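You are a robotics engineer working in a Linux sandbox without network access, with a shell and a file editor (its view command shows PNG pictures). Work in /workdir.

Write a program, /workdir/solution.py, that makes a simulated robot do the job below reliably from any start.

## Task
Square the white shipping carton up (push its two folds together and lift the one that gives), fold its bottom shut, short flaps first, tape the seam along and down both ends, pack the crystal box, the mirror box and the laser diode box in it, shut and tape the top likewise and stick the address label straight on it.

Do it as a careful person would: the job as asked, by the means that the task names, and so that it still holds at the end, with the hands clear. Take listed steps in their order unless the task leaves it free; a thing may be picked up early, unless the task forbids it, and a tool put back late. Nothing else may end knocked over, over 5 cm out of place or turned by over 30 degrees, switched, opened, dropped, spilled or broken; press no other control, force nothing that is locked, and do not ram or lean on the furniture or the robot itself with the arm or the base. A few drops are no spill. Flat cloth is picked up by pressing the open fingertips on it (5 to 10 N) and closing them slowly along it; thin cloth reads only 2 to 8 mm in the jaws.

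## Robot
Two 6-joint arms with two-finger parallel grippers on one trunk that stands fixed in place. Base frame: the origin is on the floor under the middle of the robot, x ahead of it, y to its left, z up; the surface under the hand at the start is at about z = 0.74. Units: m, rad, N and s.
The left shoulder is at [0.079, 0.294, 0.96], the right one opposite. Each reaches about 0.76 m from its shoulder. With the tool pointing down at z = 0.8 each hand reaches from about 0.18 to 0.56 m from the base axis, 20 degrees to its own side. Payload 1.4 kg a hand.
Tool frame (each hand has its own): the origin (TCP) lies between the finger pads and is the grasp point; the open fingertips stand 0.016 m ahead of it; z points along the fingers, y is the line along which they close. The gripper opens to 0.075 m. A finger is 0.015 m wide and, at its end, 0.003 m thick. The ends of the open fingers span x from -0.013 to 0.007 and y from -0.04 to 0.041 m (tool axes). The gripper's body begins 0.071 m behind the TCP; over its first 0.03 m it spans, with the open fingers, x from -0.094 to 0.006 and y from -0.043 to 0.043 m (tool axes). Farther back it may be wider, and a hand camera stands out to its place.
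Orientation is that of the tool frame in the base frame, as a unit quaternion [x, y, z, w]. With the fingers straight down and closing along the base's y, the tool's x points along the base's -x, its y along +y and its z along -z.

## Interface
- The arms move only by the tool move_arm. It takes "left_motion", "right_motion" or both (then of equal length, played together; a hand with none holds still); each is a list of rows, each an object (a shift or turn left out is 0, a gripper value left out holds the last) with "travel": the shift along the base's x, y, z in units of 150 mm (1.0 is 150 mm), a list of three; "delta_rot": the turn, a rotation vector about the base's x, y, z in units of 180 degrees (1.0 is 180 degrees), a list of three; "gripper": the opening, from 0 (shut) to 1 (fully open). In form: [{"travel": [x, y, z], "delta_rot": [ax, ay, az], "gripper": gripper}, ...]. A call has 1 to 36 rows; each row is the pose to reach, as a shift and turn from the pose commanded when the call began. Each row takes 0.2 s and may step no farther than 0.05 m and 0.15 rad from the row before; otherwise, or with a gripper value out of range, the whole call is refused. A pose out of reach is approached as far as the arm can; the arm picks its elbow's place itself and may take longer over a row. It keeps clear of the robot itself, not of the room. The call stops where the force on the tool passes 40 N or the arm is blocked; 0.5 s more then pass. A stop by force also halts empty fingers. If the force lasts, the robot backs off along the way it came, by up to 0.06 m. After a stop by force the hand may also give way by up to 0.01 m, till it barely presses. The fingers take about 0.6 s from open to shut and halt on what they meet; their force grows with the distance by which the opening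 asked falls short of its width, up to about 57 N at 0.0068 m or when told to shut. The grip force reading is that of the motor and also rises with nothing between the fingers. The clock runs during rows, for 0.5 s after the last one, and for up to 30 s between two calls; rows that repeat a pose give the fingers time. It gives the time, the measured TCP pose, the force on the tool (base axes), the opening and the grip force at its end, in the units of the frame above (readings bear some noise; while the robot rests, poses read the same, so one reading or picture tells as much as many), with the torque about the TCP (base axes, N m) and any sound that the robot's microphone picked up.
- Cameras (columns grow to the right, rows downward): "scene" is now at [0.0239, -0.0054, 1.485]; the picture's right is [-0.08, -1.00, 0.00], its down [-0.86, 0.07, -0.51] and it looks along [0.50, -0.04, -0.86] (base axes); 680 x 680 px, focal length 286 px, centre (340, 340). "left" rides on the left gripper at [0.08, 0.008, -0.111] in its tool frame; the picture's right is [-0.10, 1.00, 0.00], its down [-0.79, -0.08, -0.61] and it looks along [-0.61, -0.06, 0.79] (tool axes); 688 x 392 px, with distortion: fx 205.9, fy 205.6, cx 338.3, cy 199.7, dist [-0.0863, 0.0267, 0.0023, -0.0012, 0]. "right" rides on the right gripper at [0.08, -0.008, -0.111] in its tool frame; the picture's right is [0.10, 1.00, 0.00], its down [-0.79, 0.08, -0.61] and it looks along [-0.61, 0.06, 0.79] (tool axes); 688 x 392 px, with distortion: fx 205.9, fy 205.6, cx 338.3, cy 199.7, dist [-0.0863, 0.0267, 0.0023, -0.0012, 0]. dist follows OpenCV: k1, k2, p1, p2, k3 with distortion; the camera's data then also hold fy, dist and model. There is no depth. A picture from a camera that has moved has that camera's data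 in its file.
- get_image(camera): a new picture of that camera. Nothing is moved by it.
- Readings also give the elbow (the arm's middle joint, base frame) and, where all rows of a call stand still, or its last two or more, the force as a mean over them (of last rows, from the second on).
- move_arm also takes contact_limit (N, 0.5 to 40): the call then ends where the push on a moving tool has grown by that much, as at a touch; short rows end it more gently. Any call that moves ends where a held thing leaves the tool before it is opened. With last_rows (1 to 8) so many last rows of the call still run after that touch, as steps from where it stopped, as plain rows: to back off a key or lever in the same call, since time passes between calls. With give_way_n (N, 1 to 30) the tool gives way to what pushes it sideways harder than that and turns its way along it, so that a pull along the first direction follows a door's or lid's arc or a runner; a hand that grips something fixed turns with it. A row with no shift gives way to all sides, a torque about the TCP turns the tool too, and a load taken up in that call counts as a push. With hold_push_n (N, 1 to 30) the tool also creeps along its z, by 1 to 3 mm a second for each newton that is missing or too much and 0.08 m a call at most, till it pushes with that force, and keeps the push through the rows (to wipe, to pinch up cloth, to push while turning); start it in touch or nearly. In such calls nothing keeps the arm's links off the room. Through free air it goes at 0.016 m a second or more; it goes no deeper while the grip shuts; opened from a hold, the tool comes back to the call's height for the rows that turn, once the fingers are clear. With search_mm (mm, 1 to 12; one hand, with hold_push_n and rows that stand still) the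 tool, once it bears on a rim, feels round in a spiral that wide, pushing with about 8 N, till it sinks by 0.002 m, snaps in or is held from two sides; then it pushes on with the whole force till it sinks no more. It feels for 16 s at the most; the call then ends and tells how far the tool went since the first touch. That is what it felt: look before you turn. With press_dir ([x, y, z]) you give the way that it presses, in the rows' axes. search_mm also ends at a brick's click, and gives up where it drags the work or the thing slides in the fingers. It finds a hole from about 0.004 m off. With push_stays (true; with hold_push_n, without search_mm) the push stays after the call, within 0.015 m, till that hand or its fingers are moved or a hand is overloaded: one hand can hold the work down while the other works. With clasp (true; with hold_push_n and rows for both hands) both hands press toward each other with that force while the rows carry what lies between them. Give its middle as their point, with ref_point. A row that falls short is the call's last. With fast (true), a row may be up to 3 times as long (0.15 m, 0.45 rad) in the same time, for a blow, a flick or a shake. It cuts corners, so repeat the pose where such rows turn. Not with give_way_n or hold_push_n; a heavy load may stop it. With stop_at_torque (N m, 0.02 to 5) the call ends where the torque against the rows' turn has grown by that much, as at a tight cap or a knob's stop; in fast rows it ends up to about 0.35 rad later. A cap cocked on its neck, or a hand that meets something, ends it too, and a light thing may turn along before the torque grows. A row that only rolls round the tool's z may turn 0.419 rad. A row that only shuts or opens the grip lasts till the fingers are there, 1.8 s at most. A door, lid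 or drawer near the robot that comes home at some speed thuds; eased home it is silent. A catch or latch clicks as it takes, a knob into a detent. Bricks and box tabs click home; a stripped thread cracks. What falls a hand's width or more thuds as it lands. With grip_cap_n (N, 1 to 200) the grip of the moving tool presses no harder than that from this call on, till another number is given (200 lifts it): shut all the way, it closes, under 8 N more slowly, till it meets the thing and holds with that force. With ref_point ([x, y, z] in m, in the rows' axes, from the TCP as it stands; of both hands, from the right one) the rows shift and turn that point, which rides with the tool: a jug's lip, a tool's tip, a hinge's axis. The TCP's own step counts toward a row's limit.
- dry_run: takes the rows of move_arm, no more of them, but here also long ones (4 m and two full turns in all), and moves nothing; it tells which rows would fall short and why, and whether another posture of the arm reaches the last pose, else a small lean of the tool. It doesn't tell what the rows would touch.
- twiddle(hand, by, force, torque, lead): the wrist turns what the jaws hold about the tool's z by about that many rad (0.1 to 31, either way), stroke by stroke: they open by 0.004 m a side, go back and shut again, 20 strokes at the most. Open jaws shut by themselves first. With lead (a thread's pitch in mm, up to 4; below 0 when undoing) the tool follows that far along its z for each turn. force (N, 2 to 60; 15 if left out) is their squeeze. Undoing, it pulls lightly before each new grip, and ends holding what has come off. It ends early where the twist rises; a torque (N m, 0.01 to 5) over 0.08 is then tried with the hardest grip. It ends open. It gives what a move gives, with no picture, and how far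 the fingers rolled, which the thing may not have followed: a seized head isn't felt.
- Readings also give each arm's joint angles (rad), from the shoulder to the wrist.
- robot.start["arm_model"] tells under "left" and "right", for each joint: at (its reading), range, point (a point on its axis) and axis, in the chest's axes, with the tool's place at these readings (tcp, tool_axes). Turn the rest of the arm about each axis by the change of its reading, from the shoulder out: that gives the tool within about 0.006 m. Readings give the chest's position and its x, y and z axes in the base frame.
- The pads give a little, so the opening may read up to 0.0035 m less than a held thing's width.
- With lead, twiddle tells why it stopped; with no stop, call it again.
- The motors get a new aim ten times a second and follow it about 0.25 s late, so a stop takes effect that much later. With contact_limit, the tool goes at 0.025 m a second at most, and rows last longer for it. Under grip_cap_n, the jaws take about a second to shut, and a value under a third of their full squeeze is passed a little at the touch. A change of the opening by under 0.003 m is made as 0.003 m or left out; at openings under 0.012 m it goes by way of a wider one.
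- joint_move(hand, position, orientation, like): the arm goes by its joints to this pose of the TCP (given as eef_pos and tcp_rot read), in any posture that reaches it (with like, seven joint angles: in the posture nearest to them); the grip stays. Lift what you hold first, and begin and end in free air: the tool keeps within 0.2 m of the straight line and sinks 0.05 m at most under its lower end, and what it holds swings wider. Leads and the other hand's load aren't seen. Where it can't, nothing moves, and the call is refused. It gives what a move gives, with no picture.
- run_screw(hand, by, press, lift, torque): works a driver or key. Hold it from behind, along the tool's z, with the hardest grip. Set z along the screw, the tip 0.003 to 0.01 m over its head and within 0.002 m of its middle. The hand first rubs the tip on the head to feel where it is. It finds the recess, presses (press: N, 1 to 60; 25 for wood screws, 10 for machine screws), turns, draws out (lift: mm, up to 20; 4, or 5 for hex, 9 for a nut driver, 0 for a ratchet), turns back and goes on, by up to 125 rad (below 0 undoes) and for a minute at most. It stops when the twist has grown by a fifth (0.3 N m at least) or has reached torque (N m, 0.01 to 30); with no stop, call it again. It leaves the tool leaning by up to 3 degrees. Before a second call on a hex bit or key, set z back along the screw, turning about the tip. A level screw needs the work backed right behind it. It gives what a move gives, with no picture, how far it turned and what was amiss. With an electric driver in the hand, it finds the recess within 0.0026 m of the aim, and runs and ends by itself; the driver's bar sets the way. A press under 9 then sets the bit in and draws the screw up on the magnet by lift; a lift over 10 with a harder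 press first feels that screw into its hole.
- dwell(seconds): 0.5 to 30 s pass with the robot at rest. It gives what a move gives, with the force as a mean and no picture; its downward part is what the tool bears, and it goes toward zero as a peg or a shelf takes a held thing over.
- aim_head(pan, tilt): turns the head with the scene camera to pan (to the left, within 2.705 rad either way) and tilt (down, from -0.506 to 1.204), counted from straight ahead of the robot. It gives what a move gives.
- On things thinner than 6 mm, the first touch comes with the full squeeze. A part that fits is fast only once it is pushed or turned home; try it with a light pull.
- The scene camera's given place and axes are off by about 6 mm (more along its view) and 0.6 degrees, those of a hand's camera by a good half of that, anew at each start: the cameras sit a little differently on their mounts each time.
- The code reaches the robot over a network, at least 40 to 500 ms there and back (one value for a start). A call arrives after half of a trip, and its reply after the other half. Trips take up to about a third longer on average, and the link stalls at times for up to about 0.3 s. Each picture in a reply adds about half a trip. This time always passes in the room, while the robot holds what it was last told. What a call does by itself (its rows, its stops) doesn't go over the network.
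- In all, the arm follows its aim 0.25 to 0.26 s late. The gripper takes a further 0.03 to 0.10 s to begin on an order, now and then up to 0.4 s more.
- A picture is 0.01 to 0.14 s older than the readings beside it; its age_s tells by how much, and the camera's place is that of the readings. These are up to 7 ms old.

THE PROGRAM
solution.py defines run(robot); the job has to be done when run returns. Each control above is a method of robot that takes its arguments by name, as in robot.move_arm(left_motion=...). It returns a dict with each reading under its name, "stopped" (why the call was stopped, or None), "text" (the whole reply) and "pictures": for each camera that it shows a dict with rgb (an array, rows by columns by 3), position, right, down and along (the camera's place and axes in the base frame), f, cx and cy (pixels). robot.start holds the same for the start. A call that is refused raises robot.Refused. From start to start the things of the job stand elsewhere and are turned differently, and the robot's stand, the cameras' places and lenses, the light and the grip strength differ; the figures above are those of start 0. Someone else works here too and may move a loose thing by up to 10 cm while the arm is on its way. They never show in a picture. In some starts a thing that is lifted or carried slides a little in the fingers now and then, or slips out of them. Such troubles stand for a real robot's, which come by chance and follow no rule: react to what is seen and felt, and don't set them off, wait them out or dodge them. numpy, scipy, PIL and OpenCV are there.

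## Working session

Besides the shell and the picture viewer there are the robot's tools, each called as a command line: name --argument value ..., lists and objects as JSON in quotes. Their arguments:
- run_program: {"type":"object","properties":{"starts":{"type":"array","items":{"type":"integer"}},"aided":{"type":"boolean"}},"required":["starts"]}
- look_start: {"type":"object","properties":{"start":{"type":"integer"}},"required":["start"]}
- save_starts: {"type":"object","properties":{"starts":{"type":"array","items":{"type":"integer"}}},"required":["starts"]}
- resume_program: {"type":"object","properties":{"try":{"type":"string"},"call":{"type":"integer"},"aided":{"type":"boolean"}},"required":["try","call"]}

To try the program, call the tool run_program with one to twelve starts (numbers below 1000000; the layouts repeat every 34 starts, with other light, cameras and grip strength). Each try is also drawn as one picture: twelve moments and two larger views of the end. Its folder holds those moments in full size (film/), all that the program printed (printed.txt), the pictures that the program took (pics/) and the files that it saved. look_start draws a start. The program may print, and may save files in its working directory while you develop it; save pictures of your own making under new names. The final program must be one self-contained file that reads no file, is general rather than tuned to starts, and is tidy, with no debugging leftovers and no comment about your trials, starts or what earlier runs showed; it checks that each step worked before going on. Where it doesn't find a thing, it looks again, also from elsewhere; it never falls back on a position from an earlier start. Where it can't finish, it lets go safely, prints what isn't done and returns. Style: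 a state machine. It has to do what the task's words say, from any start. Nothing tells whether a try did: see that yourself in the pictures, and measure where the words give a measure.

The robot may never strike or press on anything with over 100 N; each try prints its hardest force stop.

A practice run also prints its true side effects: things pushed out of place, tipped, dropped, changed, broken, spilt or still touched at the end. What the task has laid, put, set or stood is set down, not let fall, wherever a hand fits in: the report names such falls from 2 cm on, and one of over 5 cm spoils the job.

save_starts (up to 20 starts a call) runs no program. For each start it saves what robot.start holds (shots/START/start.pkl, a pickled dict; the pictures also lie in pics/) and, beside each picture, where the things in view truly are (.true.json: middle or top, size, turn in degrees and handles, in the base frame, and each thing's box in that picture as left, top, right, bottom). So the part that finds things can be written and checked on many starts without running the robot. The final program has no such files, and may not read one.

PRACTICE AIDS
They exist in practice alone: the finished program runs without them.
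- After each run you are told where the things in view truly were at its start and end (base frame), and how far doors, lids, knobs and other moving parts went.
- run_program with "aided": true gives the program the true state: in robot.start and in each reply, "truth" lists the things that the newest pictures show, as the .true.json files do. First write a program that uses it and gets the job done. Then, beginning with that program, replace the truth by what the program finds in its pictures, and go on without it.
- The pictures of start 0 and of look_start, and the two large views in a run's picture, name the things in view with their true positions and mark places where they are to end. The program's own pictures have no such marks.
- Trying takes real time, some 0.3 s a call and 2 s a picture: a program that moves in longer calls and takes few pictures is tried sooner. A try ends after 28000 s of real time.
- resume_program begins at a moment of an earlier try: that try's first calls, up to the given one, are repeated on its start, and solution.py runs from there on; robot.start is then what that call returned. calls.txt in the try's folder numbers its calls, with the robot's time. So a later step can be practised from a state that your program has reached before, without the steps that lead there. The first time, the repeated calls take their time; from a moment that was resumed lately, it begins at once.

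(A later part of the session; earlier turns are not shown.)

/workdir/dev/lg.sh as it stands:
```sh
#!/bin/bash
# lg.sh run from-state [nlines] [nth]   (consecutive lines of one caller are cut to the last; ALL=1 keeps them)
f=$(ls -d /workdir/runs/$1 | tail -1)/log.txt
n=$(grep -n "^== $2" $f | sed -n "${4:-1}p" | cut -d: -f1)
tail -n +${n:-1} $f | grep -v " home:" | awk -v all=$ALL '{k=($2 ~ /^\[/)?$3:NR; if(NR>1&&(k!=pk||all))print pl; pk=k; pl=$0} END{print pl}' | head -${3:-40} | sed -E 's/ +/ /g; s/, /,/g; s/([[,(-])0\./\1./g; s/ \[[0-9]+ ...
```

resume_program --try "083_start20" --call 289 --aided true

```text
start 20: the program ran to its end; ended at 886 s after 120 calls; force stops 0; side effects: none; picture: runs/084_start20/film.png
truly, at the start (base frame, m): white shipping carton middle [0.41, -0.111, 0.742], turned -88.0 degrees; crystal box middle [0.315, 0.209, 0.757], turned 171.0 degrees; white shipping carton inside top [0.365, -0.113, 0.818], turned -88.0 degrees; mirror box middle [0.371, 0.118, 0.757], turned -10.0 degrees; laser diode box middle [0.462, 0.199, 0.755], turned 42.0 degrees; address label middle [0.578, 0.125, 0.815], turned -105.0 degrees; white shipping carton front bottom flap middle [0.321, -0.114, 0.742], turned to 0.0 degrees (shut 90.0, open 0.0); white shipping carton left bottom flap middle [0.324, -0.079, 0.748], turned to 0.0 degrees (shut 90.0, open 0.0); white shipping carton back bottom flap middle [0.326, -0.264, 0.751], turned to 0.0 degrees (shut 90.0, open 0.0); white shipping carton left wall middle [0.409, -0.076, 0.748], turned to 2.0 degrees (shut 90.0, open 0.0); white shipping carton back wall middle [0.415, -0.261, 0.751], turned to 178.0 degrees (shut 90.0, open 0.0); white shipping carton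 left top flap middle [0.493, -0.073, 0.748], turned to 0.0 degrees (shut 90.0, open 0.0); white shipping carton front top flap middle [0.498, -0.108, 0.742], turned to 0.0 degrees (shut 90.0, open 0.0); white shipping carton back top flap middle [0.503, -0.258, 0.751], turned to 0.0 degrees (shut 90.0, open 0.0); label feeder middle [0.604, 0.119, 0.777], turned -105.0 degrees
truly, at the end (base frame, m): white shipping carton middle [0.531, -0.093, 0.866], turned 90.0 degrees; crystal box middle [0.301, 0.203, 0.757], turned 169.0 degrees; white shipping carton inside top [0.455, -0.093, 0.911], turned 90.0 degrees; mirror box middle [0.371, 0.118, 0.757], turned -10.0 degrees; laser diode box middle [0.462, 0.199, 0.755], turned 42.0 degrees; address label middle [0.578, 0.125, 0.815], turned -105.0 degrees; red tape gun middle [0.373, -0.553, 0.769], turned -112.0 degrees; white shipping carton left wall middle [0.454, -0.205, 0.866], turned to 90.3 degrees (shut 90.0, open 0.0); white shipping carton left bottom flap middle [0.454, -0.167, 0.913], turned to 89.9 degrees (shut 90.0, open 0.0); white shipping carton right bottom flap middle [0.455, -0.02, 0.913], turned to 89.9 degrees (shut 90.0, open 0.0); white shipping carton left top flap middle [0.453, -0.204, 0.781], turned to 1.3 degrees (shut 90.0, open 0.0); white shipping carton back wall middle [0.377, -0.093, 0.866], turned to 89.7 degrees (shut 90.0, open 0.0); white shipping carton back bottom flap middle [0.416, -0.093, 0.917], turned to 90.2 degrees (shut 90.0, open 0.0)
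truly, parts that move: white shipping carton front bottom flap turns from 90 (shut) to 0 (open) degrees: 0 at the start, 0 to 90.3 on the way, 90.1 at the end; white shipping carton left bottom flap turns from 90 (shut) to 0 (open) degrees: 0 at the start, 0 to 90 on the way, 89.9 at the end; white shipping carton back bottom flap turns from 90 (shut) to 0 (open) degrees: 0 at the start, 0 to 90.3 on the way, 90.2 at the end; white shipping carton left wall turns from 90 (shut) to 0 (open) degrees: 2 at the start, 2 to 90.3 on the way, 90.3 at the end; white shipping carton back wall turns from 90 (shut) to 0 (open) degrees: 178 at the start, 89.7 to 178 on the way, 89.7 at the end; white shipping carton left top flap turns from 90 (shut) to 0 (open) degrees: 0 at the start, 0 to 1.3 on the way, 1.3 at the end; white shipping carton front top flap turns from 90 (shut) to 0 (open) degrees: 0 at the start, 0 to 18.8 on the way, 7.6 at the end; white shipping carton back top flap turns from 90 (shut) to 0 (open) degrees: 0 at the start, -9 to 1.9 on the way, 0.1 at the end
pack: the arm was stopped (stopped in row 4 (left hand): the arm was blocked (hand on something outside); the commanded pose is now the measured one)
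pack: the arm was stopped (stopped in row 4 (left hand): the arm was blocked (hand on something outside); the commanded pose is now the measured one)
pack: the arm was stopped (stopped in row 4 (left hand): the arm was blocked (hand on something outside); the commanded pose is now the measured one)
Not done: pack and all that follows it.
```

```bash
cd /workdir; dev/lg.sh '084*' tip_over 70 | sed -E 's/ [a-z]{2}b=(89|90)//g; s/ w90//'
```

```text
== tip_over bottom call 289 t 582 | 
 ? find_carton 0.175 shut ('(.415,-.101,-2.9)',90.3) T(.416,-.102,177.0)
 291 :1382 l e[1,1,1] F[1,-1,-1] g50 r e[0,-1,-1] F[0,0,0] g50 m0 | C[.492,-.106,.866] y87 t90
 292 :1383 l e[-2,2,0] F[3,-3,-1] g50 m7 r e[2,-1,0] F[-1,-1,0] g50 m3 | C[.492,-.106,.866] y87 t90
 293 :1384 l e[-4,-4,4] F[2,-7,-1] g50 m8 r e[-3,3,2] F[2,6,-1] g50 m3 | C[.493,-.105,.866] y86 t90
 294 :1385 l e[1,-38,60] a15 F[0,-2,-8] g49 r e[14,31,64] a14 F[-3,6,-14] g49 m4 | C[.505,-.09,.866] y88 t90 bat=-4
 295 :1386 l e[7,-38,77] a17 F[0,-4,-12] g49 r e[20,31,81] a17 F[-3,9,-18] g49 m7 | C[.511,-.09,.866] y88 t90 bat=-9
 296 :1387 l e[0,1,-1] F[0,0,0] g50 r e[0,0,-1] F[0,0,1] g50 m8 | C[.5,-.091,.866] y88 t90
== stand_up top call 297 t 610 | C[.5,-.091,.866] y88 t90
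 ? find_tube True ('(.468,-.097,-1.8)',94.0) T(.424,-.088,178.0)
 299 :1139 r e[1,-1,0] F[-2,0,1] g60 | C[.5,-.091,.866] y88 t90
 300 :1140 r e[-2,-1,0] F[4,1,-2] g60 | C[.506,-.091,.866] y88 t90
 301 :1141 r e[-1,-1,-3] F[0,0,0] g0 | C[.538,-.089,.866] y87 t90
 302 :1142 r e[-1,0,0] F[0,0,0] g0 | C[.538,-.089,.866] y87 t90
 303 :1143 r e[-1,0,3] F[1,0,-1] g0 | C[.544,-.089,.866] y87 t90
 304 :1144 r e[6,7,29] F[3,1,-9] g0 | C[.569,-.09,.866] y82 t90 frt=6
 305 :1145 r e[19,9,36] a7 F[2,1,-9] g40 | C[.565,-.089,.866] y82 t90
 306 :1146 r e[2,1,-2] F[-1,0,1] g40 | C[.559,-.091,.866] y83 t90
== pack top call 307 t 637 | C[.559,-.091,.866] y83 t90
 ? find_carton 0.103 up ('(.484,-.082,-7.3)',90.2) T(.483,-.082,173.0)
 309 :1066 l e[-2,2,1] F[0,-1,-1] g50 r e[1,-2,1] F[0,1,-1] g50 | C[.559,-.091,.866] y83 t90
 310 :1067 l e[0,-1,4] F[0,-1,-1] g50 r e[1,-1,3] F[0,1,-1] g50 | C[.559,-.091,.866] y83 t90
 311 :1068 l e[5,-4,6] F[0,-4,-1] g50 r e[3,2,4] F[0,5,-2] g50 | C[.482,-.071,.875] y88 t93 rz0.871
 312 :1069 l e[-1,1,-3] F[0,1,1] g50 r e[-1,0,-3] F[0,-1,1] g50 m18 | C[.483,-.071,.866] y89 t90
 ? find_carton 0.103 up ('(.407,-.068,-1.4)',90.8) T(.407,-.070,179.0)
 315 :1066 l e[1,1,2] F[0,-1,-1] g50 r e[1,-1,1] F[0,1,-1] g50 | C[.483,-.071,.866] y89 t90
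 316 :1067 l e[0,0,2] F[1,-1,-1] g50 r e[1,-1,2] F[0,1,-1] g50 | C[.483,-.071,.866] y89 t90
 317 :1068 l e[4,-2,5] F[0,-5,-2] g50 r e[2,4,4] F[0,4,-1] g50 | C[.475,-.069,.869] y89 t91 rz0.868
 318 :1069 l e[-2,-1,-3] F[-1,1,2] g50 r e[-2,1,-3] F[0,-1,2] g50 m18 | C[.474,-.069,.866] y89 t90
 ? find_carton 0.103 up ('(.398,-.067,-1.3)',90.7) T(.398,-.068,179.0)
 ? find_box crystal box (.316,.210,80.9) T(.398,-.068,179.0)
 322 :799 l e[1,0,2] F[0,0,-1] g75 | C[.474,-.069,.866] y89 t90
 323 :800 l e[1,-1,2] F[0,0,-2] g75 | C[.474,-.069,.866] y89 t90
 ? refine (.316,.213,81.2) T(.398,-.068,179.0)
 325 :805 l e[1,-1,1] F[0,0,-1] g72 | C[.474,-.069,.866] y89 t90
 326 :806 l e[0,-1,0] F[0,0,0] g40 | C[.474,-.069,.866] y89 t90
 327 :1402 l e[-2,0,-3] F[0,1,2] g40 H[26,1,18] gf15 | C[.474,-.069,.866] y89 t90
 ? find_carton 0.103 up ('(.398,-.067,-1.3)',90.6) T(.398,-.068,179.0)
 329 :1406 l e[1,4,3] F[0,-1,-1] g40 H[28,-4,16] gf15 | C[.478,-.11,.866] y89 t90
 330 :1408 l e[31,-7,80] a13 F[3,-1,-16] g40 H[33,3,-7] gf12 | C[.517,-.119,.862] y91 t89 rz0.864 frt=19
 333 :1409 l e[0,0,0] F[0,0,0] g40 H[29,-2,-7] gf11 stopped in row 4 (left hand): the arm was blocked (hand on something outside); the commanded pose is now the measured 
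!! pack Failed('the arm was stopped (stopped in row 4 (left hand): the arm was blocked (hand on something outside); the commanded pose is now the measured one)')
 334 :827 r e[0,0,0] F[0,0,0] g50 m13 H[29,-2,-7] gf10 | C[.534,-.125,.866] y91 t90 frt=7
 335 :829 r e[0,0,0] F[0,0,0] g62 m13 H[29,-2,-7] gf10 | C[.534,-.125,.866] y91 t90 frt=7
 336 :831 r e[-3,2,-4] a15 F[0,0,1] g62 m-14 H[29,-2,-7] gf10 | C[.534,-.125,.866] y91 t90 frt=7
 338 :827 l e[1,0,1] F[0,0,0] g40 H[29,-3,-7] gf11 | C[.534,-.125,.866] y91 t90 frt=7
 339 :831 l e[-6,-1,-23] F[-1,1,4] g40 m-4 H[32,-5,-4] gf11 | C[.532,-.125,.866] y91 t90 frt=7
 341 :835 l e[-5,0,-16] F[-2,4,16] g40 H[29,0,-1] gf10 | C[.532,-.125,.866] y91 t90 frt=7
 342 :836 l e[-4,-1,-14] F[-2,4,16] g40 H[28,-1,0] gf11 | C[.532,-.125,.866] y91 t90 frt=7
 343 :818 l e[-4,-1,-14] F[-2,4,16] g62 | C[.532,-.125,.866] y91 t90 frt=7
 344 :819 l e[-6,0,-17] F[-3,4,16] g62 | C[.532,-.125,.866] y91 t90 frt=7
== pack top call 345 t 732 | C[.532,-.125,.866] y91 t90 frt=7
 ? find_carton 0.103 up ('(.454,-.124,.8)',89.6) T(.456,-.126,181.0)
 347 :1066 l e[-1,2,1] F[1,-1,-1] g50 r e[-1,-2,1] F[1,1,-1] g50 m7 | C[.532,-.125,.866] y91 t90 frt=7
 348 :1067 l e[-1,1,3] F[1,-1,-2] g50 r e[0,-2,3] F[1,1,-1] g50 m16 | C[.532,-.124,.866] y91 t90 frt=7
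 349 :1068 l e[2,-4,7] F[1,-5,-2] g50 r e[3,2,5] F[1,5,-2] g50 | C[.478,-.071,.868] y89 t90 rz0.867 frt=7
 350 :1069 l e[-1,0,-1] F[0,0,0] g50 r e[-3,0,-2] F[0,0,1] g50 m18 | C[.478,-.071,.866] y89 t90 frt=7
 ? find_carton 0.103 up ('(.400,-.069,-1.1)',90.5) T(.402,-.070,179.0)
 ? find_box crystal box (.312,.206,80.0) T(.402,-.070,179.0)
 354 :799 l e[1,0,3] F[0,0,-2] g75 | C[.478,-.071,.866] y89 t90 frt=7
 355 :800 l e[1,0,4] F[0,-1,-3] g75 | C[.478,-.071,.866] y89 t90 frt=7
 ? refine (.312,.210,80.3) T(.402,-.070,179.0)
 357 :805 l e[2,0,3] F[0,-1,-3] g70 | C[.478,-.071,.866] y89 t90 frt=7
 358 :806 l e[0,0,2] F[0,0,-2] g40 | C[.478,-.071,.866] y89 t90 frt=7
 359 :1402 l e[-2,0,-1] F[0,0,1] g40 H[28,1,21] gf14 | C[.478,-.071,.866] y89 t90 frt=7
 ? find_carton 0.103 up ('(.400,-.069,-1.1)',90.4) T(.402,-.070,179.0)
 361 :1406 l e[0,5,3] F[0,-1,-1] g40 H[30,-4,15] gf14 | C[.48,-.104,.866] y88 t90 frt=7
 362 :1408 l e[31,-7,81] a12 F[4,-1,-16] g41 H[32,2,-7] gf12 | C[.517,-.117,.863] y90 t89 rz0.864 bat=-4 frt=18
 365 :1409 l e[0,0,0] F[0,0,0] g40 H[30,-2,-7] gf10 stopped in row 4 (left hand): the arm was blocked (hand on something outside); the commanded pose is now the measured 
!! pack Failed('the arm was stopped (stopped in row 4 (left hand): the arm was blocked (hand on something outside); the commanded pose is now the measured one)')
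```

```bash
cd /workdir; grep -n -A5 "^def frame" dev/core.py; grep -l clasp_R dev/*.py; grep -n "clasp_R" dev/e[5-9].py dev/e1*.py dev/e2?.py | cut -c1-200 | head; ls runs/084_start20/film; sed -n '292,296p' runs/084_start20/calls.txt
```

```text
17:def frame(z, x):
18-    z = unit(z); x = unit(np.asarray(x, float) - np.dot(x, z) * z)
19-    return np.column_stack([x, np.cross(z, x), z])
20-
21-SIDE = {'left': 1., 'right': -1.}
22-LIMITS = np.array([[-2.5, 2.5], [-1.53589, 2.05949], [.03491, 3.05433], [-1.53589, 1.53589], [-1.53589, 1.53589], [-2.05949, 2.05949]])
dev/e4.py
dev/flip.py
00_328s.png
01_386s.png
02_434s.png
03_519s.png
04_578s.png
05_637s.png
06_673s.png
07_725s.png
08_751s.png
09_806s.png
10_829s.png
11_886s.png
292 590.5 s move_arm
293 592.9 s move_arm
294 599.5 s move_arm
295 601.4 s move_arm
296 605.2 s move_arm
```

```bash
cd /workdir; ls; wc -l src/*.py; cat src/00_base.py src/10_kin.py src/20_arms.py
```

```text
__pycache__
dev
pics
runs
shots
solution.py
src
start0
tab.py
   77 src/00_base.py
   62 src/10_kin.py
  179 src/20_arms.py
  206 src/30_view.py
  213 src/40_things.py
  102 src/50_hands.py
   72 src/60_job.py
  341 src/62_setup.py
  171 src/64_tape.py
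   31 src/69_machine.py
 1454 total
"""Sets up a shipping carton, packs three boxes in it, tapes it shut and labels it, with two arms.

Lengths are in metres and angles in degrees, except joint angles (rad). The carton's own frame has
x across the seam (away from the robot), y along the seam (to the left) and z up.
"""
import cv2
import numpy as np
from scipy.optimize import least_squares
from scipy.spatial.transform import Rotation

X, Y, Z = np.eye(3)
TABLE = .74


def unit(v):
    return np.asarray(v, float) / np.linalg.norm(v)


def cap(v, most):
    return v * min(1., most / max(np.linalg.norm(v), 1e-9))


def wrap(angle, period=360.):
    return (angle + period / 2) % period - period / 2


def sin(angle):
    return np.sin(np.radians(angle))


def cos(angle):
    return np.cos(np.radians(angle))


def turn(rotvec):
    return Rotation.from_rotvec(rotvec).as_matrix()


def rotvec(R):
    return Rotation.from_matrix(R).as_rotvec()


def rot(axis, angle):
    return turn(unit(axis) * np.radians(angle))


def heading(v):
    return np.degrees(np.arctan2(v[1], v[0]))


def ori(yaw=0., pitch=0., roll=0.):
    """A tool orientation: the fingers point down, tipped by pitch toward the heading yaw, and rolled."""
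    return rot(Z, yaw) @ rot(Y, 180 - pitch) @ rot(Z, roll)


class Frame:
    """A place on or over the table with a heading; calling it turns local coordinates into base ones."""

    def __init__(self, x, y, yaw, z=TABLE):
        self.p, self.yaw, self.R = np.array([x, y, z], float), float(yaw), rot(Z, yaw)

    def __call__(self, x, y=None, z=0.):
        return self.p + np.asarray(x if y is None else [x, y, z], float) @ self.R.T

    def local(self, points):
        return (np.asarray(points) - self.p) @ self.R

    def raised(self, height):
        return Frame(*self.p[:2], self.yaw, self.p[2] + height)

    def off(self, other):
        return np.linalg.norm((self.p - other.p)[:2])

    @property
    def pose(self):
        return np.array([self.p[0], self.p[1], self.yaw])


# ---------------------------------------------------------------- the arms' geometry

HANDS = ('left', 'right')
SIDE = {'left': 1., 'right': -1.}
OTHER = {'left': 'right', 'right': 'left'}
LIMITS = np.array([[-2.5, 2.5], [-1.536, 2.059], [.464, 3.054], [-1.536, 1.536], [-1.536, 1.536], [-2.059, 2.059]])
STIFFNESS = np.array([80., 80., 80., 6.3, 6.3, 6.3])
UPPER_ARM, FOREARM, WRIST, ELBOW_SET = .264, .25224, .074, .24018
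STRETCH = .513
WRIST_TO_TCP = np.array([.044, 0, .1662])
OPEN = .075
TIP = np.array([0, 0, .016])


def shoulder(hand):
    return np.array([.06, .3 * SIDE[hand], .96])


def joints(hand, p, R):
    """The six joint angles for a tool pose. Where it is too far, the elbow reads less than straight."""
    w = p - R @ WRIST_TO_TCP - shoulder(hand)
    swing = np.arctan2(w[1], w[0])
    c, s = np.cos(swing), np.sin(swing)
    A = np.array([[c, s, 0], [-s, c, 0], [0, 0, 1]]) @ R
    dip = np.arctan2(-A[2, 2], A[0, 2])
    u, v = np.hypot(w[0], w[1]) - .02 - WRIST * np.cos(dip), w[2] + WRIST * np.sin(dip)
    far = np.hypot(u, v)
    d = np.clip(far, .03, STRETCH)
    lift = np.pi / 2 - np.arctan2(v, u) - np.arccos((UPPER_ARM ** 2 + d * d - FOREARM ** 2) / (2 * UPPER_ARM * d))
    bend = np.pi - np.arccos((UPPER_ARM ** 2 + FOREARM ** 2 - d * d) / (2 * UPPER_ARM * FOREARM)) + ELBOW_SET
    under = np.array([-np.sin(dip), 0, -np.cos(dip)])
    return np.array([swing, lift, bend - 10 * max(far - STRETCH, 0), dip - lift - bend + np.pi / 2,
                     np.arcsin(np.clip(A[1, 2], -1, 1)), np.arctan2(-under @ A[:, 1], under @ A[:, 0])])


def tool_pose(hand, q):
    """The tool pose at these joint angles."""
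    swing, lift, bend, pitch, yaw, roll = q
    dip, fore = pitch + lift + bend - np.pi / 2, lift + bend - ELBOW_SET
    u = .02 + UPPER_ARM * np.sin(lift) + FOREARM * np.sin(fore) + WRIST * np.cos(dip)
    v = UPPER_ARM * np.cos(lift) + FOREARM * np.cos(fore) - WRIST * np.sin(dip)
    A = turn(swing * Z)
    R = A @ turn((np.pi / 2 + dip) * Y) @ turn(-yaw * X) @ turn(roll * Z)
    return shoulder(hand) + A @ [u, 0, v] + R @ WRIST_TO_TCP, R


def sag(hand, p, R, point, force):
    """How far the soft joints give at a pose under a force on a point of the tool."""
    q = joints(hand, p, R)
    p, R = tool_pose(hand, q)
    torque = np.zeros(6)
    for i, nudge in enumerate(1e-4 * np.eye(6)):
        p1, R1 = tool_pose(hand, q + nudge)
        torque[i] = (p1 + R1 @ R.T @ (point - p) - point) @ force / 1e-4
    return torque / STIFFNESS


def at(point, R, grip=None, local=TIP):
    """The waypoint that brings a point of the tool to a place."""
    return np.asarray(point, float) - R @ np.asarray(local, float), R, grip


def pushing(hand, way, force, local=TIP):
    """The waypoint with the added lead by which a point of the tool exerts a force there."""
    p, R, grip, lead = *way, *(None, None, None, 0.)[len(way):]
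    return p, R, grip, lead + sag(hand, p, R, p + R @ local, force)


class Failed(Exception):
    """A step did not work out."""


class Arms:
    """Moves the arms through waypoints (position, orientation, opening, lead); None keeps a value.

    Waypoints are true poses: error holds how far each arm's joints and foot are from their readings.
    The joints are soft, so each arm is aimed beyond its waypoint by a lead, which takes up loads.
    """

    def __init__(self, robot):
        self.robot, self.last = robot, robot.start
        self.error = {h: np.zeros(9) for h in HANDS}
        self.aim = {h: self.reading(h) for h in HANDS}
        self.goal = dict(self.aim)
        self.lead = {h: np.zeros(6) for h in HANDS}
        self.grip = {h: None for h in HANDS}
        self.heard, self.carrying = '', False

    def reading(self, hand):
        return np.array(self.last[hand + '_eef_pos']), Rotation.from_quat(self.last[hand + '_tcp_rot']).as_matrix()

    def pose(self, hand):
        p, R = tool_pose(hand, joints(hand, *self.reading(hand)) + self.error[hand][:6])
        return p + self.error[hand][6:], R

    def angles(self, hand, p, R, *_):
        """What the joints read at a true pose."""
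        return joints(hand, p - self.error[hand][6:], R) - self.error[hand][:6]

    def nearest(self, hand, p, R):
        """The joint angles for a pose. Where it is out of reach, the orientation gives way before the fingertips' place."""
        q, low, high = self.angles(hand, p, R), LIMITS[:, 0] + .03, LIMITS[:, 1] - .03

        def misses(q):
            place, axes = tool_pose(hand, q + self.error[hand][:6])
            return np.append(place + self.error[hand][6:] + axes @ TIP - p - R @ TIP, .04 * rotvec(axes @ R.T))

        inside = np.clip(q, low, high)
        return q if (q == inside).all() else least_squares(misses, inside, bounds=(low - .001, high + .001), max_nfev=12).x

    def margin(self, hand, path):
        """How far (rad) the joints stay from their limits along a path; negative where it is out of reach."""
        q = np.array([self.angles(hand, *way) for way in path])
        return min((q - LIMITS[:, 0]).min(), (LIMITS[:, 1] - q).min())

    def easiest(self, hand, paths, enough=.12):
        """The first of the paths that the arm can follow with ease, or else the one that comes nearest to that."""
        return max(paths, key=lambda path: min(self.margin(hand, path), enough))

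    def point(self, hand, local):
        p, R = self.pose(hand)
        return p + R @ local

    def miss(self, *hands):
        """How far the hands are, at most, from their last waypoints."""
        return max(np.linalg.norm(self.pose(h)[0] - self.goal[h][0]) for h in hands)

    def gap(self, hand):
        return self.last[hand + '_finger_gap']

    def push(self, hand, local=(0, 0, 0)):
        """The force that a point of the tool exerts, judged by how far the joints stay behind their aim."""
        p, R = self.pose(hand)
        behind = joints(hand, *self.aim[hand]) - joints(hand, *self.reading(hand))
        per_newton = np.column_stack([sag(hand, p, R, p + R @ local, axis) for axis in (X, Y, Z)])
        weight = np.sqrt(STIFFNESS)
        return np.linalg.lstsq(per_newton * weight[:, None], behind * weight, rcond=None)[0]

    def rest(self, seconds):
        self.last = self.robot.dwell(seconds=seconds)

    def move(self, speed=.035, spin=.12, hold=0, by_joints=False, squeeze=None, **paths):
        """Plays the paths of one or both hands together, waypoint by waypoint. The speeds are per row of 0.2 s."""
        rows = {h: [] for h in paths}
        for i in range(max(map(len, paths.values()))):
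            legs = {h: self._leg(h, path[min(i, len(path) - 1)], by_joints) for h, path in paths.items()}
            count = max(self._count(leg, speed, spin) for leg, _ in legs.values())
            for h, (leg, grip) in legs.items():
                rows[h] += [(*leg(k / count), grip) for k in range(1, count + 1)]
        for h in rows:
            rows[h] += [rows[h][-1]] * hold
        self._send(rows, {} if squeeze is None else {'grip_cap_n': squeeze})

    def _leg(self, hand, way, by_joints):
        """The aim as a function of the progress toward a waypoint, and the opening to ask for on the way."""
        (p0, R0), lead0 = self.goal[hand], self.lead[hand]
        p, R, grip, lead = *way, *(None, None, None, np.zeros(6))[len(way):]
        p, R = p0 if p is None else np.asarray(p, float), R0 if R is None else R
        q0, q1, twist = self.nearest(hand, p0, R0), self.nearest(hand, p, R), rotvec(R @ R0.T)

        def leg(t):
            q = q0 + t * (q1 - q0) if by_joints else self.nearest(hand, p0 + t * (p - p0), turn(t * twist) @ R0)
            return tool_pose(hand, np.clip(q + lead0 + t * (lead - lead0), LIMITS[:, 0] + .015, LIMITS[:, 1] - .015))

        self.goal[hand], self.lead[hand] = (p, R), lead
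        self.grip[hand] = self.grip[hand] if grip is None else grip
        return leg, self.grip[hand]

    @staticmethod
    def _count(leg, speed, spin):
        poses = [leg(t) for t in np.linspace(0, 1, 7)]
        return int(1 + sum(max(np.linalg.norm(b[0] - a[0]) / speed, np.linalg.norm(rotvec(b[1] @ a[1].T)) / spin)
                           for a, b in zip(poses, poses[1:])))

    def _send(self, rows, options):
        """Sends the rows in as many calls as it takes, with steps put in where one would be too long."""
        rows, interrupted = list(zip(*([(h, *row) for row in hand_rows] for h, hand_rows in rows.items()))), 0
        self.heard = ''
        while rows:
            now, call, sent = dict(self.aim), {}, 0
            for _ in range(36):
                if sent == len(rows):
                    break
                steps = [(p - now[h][0], rotvec(R @ now[h][1].T)) for h, p, R, _ in rows[sent]]
                parts = int(1 + max(max(np.linalg.norm(s) / .049, np.linalg.norm(t) / .147) for s, t in steps))
                for (h, _, _, grip), (shift, twist) in zip(rows[sent], steps):
                    now[h] = now[h][0] + shift / parts, turn(twist / parts) @ now[h][1]
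                    row = {'travel': ((now[h][0] - self.aim[h][0]) / .15).tolist(),
                           'delta_rot': (rotvec(now[h][1] @ self.aim[h][1].T) / np.pi).tolist()}
                    call.setdefault(h + '_motion', []).append(row if grip is None else {**row, 'gripper': grip / OPEN})
                sent += parts == 1
            self.last = self.robot.move_arm(**call, **options)
            self.heard += str(self.last.get('heard', ''))
            stop = self.last['stopped'] or ' '.join(k for k in self.last if 'out of reach' in k)
            if not stop:
                self.aim, rows = now, rows[sent:]
                continue
            still = tuple((h, *self.aim[h], None) for h in HANDS if h + '_motion' not in call)
            self.aim = {h: self.reading(h) for h in HANDS}
            if 'held thing' not in stop or self.carrying or interrupted == 2:
                self.slacken(*HANDS)
                raise Failed(f'the arm was stopped ({stop})')
            reached = min(range(sent or 1), key=lambda i: sum(np.linalg.norm(p - self.aim[h][0]) for h, p, _, _ in rows[i]))
            rows, interrupted = [row + still for row in rows[reached:]], interrupted + 1

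    def slacken(self, *hands):
        """Takes where the hands are as their waypoints, so that the next move eases off from there."""
        for h in hands:
            self.goal[h] = self.pose(h)
            self.lead[h] = joints(h, *self.aim[h]) - joints(h, *self.reading(h))

    def track(self, most=12., again=0, speed=.015, spin=.08, **paths):
        """Follows the paths against resistance, adding to the lead what each waypoint is missed by.

        No hand is led to push with more than about `most` newtons.
        """
        for i in range(max(map(len, paths.values())) + again):
            lead = {}
            for h in paths:
                lead[h] = self.lead[h]
                if i:
                    lead[h] = lead[h] + .8 * (self.nearest(h, *self.goal[h]) - joints(h, *self.reading(h)))
                    lead[h] = np.clip(lead[h] * min(1., most / max(np.linalg.norm(self.push(h)), 1e-6)), -.3, .3)
            self.move(speed, spin, **{h: [(*path[min(i, len(path) - 1)], None)[:3] + (lead[h],)] for h, path in paths.items()})

    def shift(self, speed=.03, **shifts):
        """Moves hands from where they are by the given shifts, one after the other, and drops their leads."""
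        self.slacken(*shifts)
        self.move(speed, **{h: [(self.goal[h][0] + s,) for s in np.reshape(shift, (-1, 3))] for h, shift in shifts.items()})

    def fingers(self, hand, grip, squeeze=None):
        self.move(hold=2, squeeze=squeeze, **{hand: [(None, None, grip, self.lead[hand])]})

    def resync(self, *hands):
        """At rest in free air the hands are where they are aimed; this clears what a stop has left over."""
        for h in hands:
            p, R = self.reading(h)
            if np.linalg.norm(p - self.aim[h][0]) > .008 or np.linalg.norm(rotvec(R @ self.aim[h][1].T)) > .035:
                self.aim[h] = p, R
                self.slacken(h)
```

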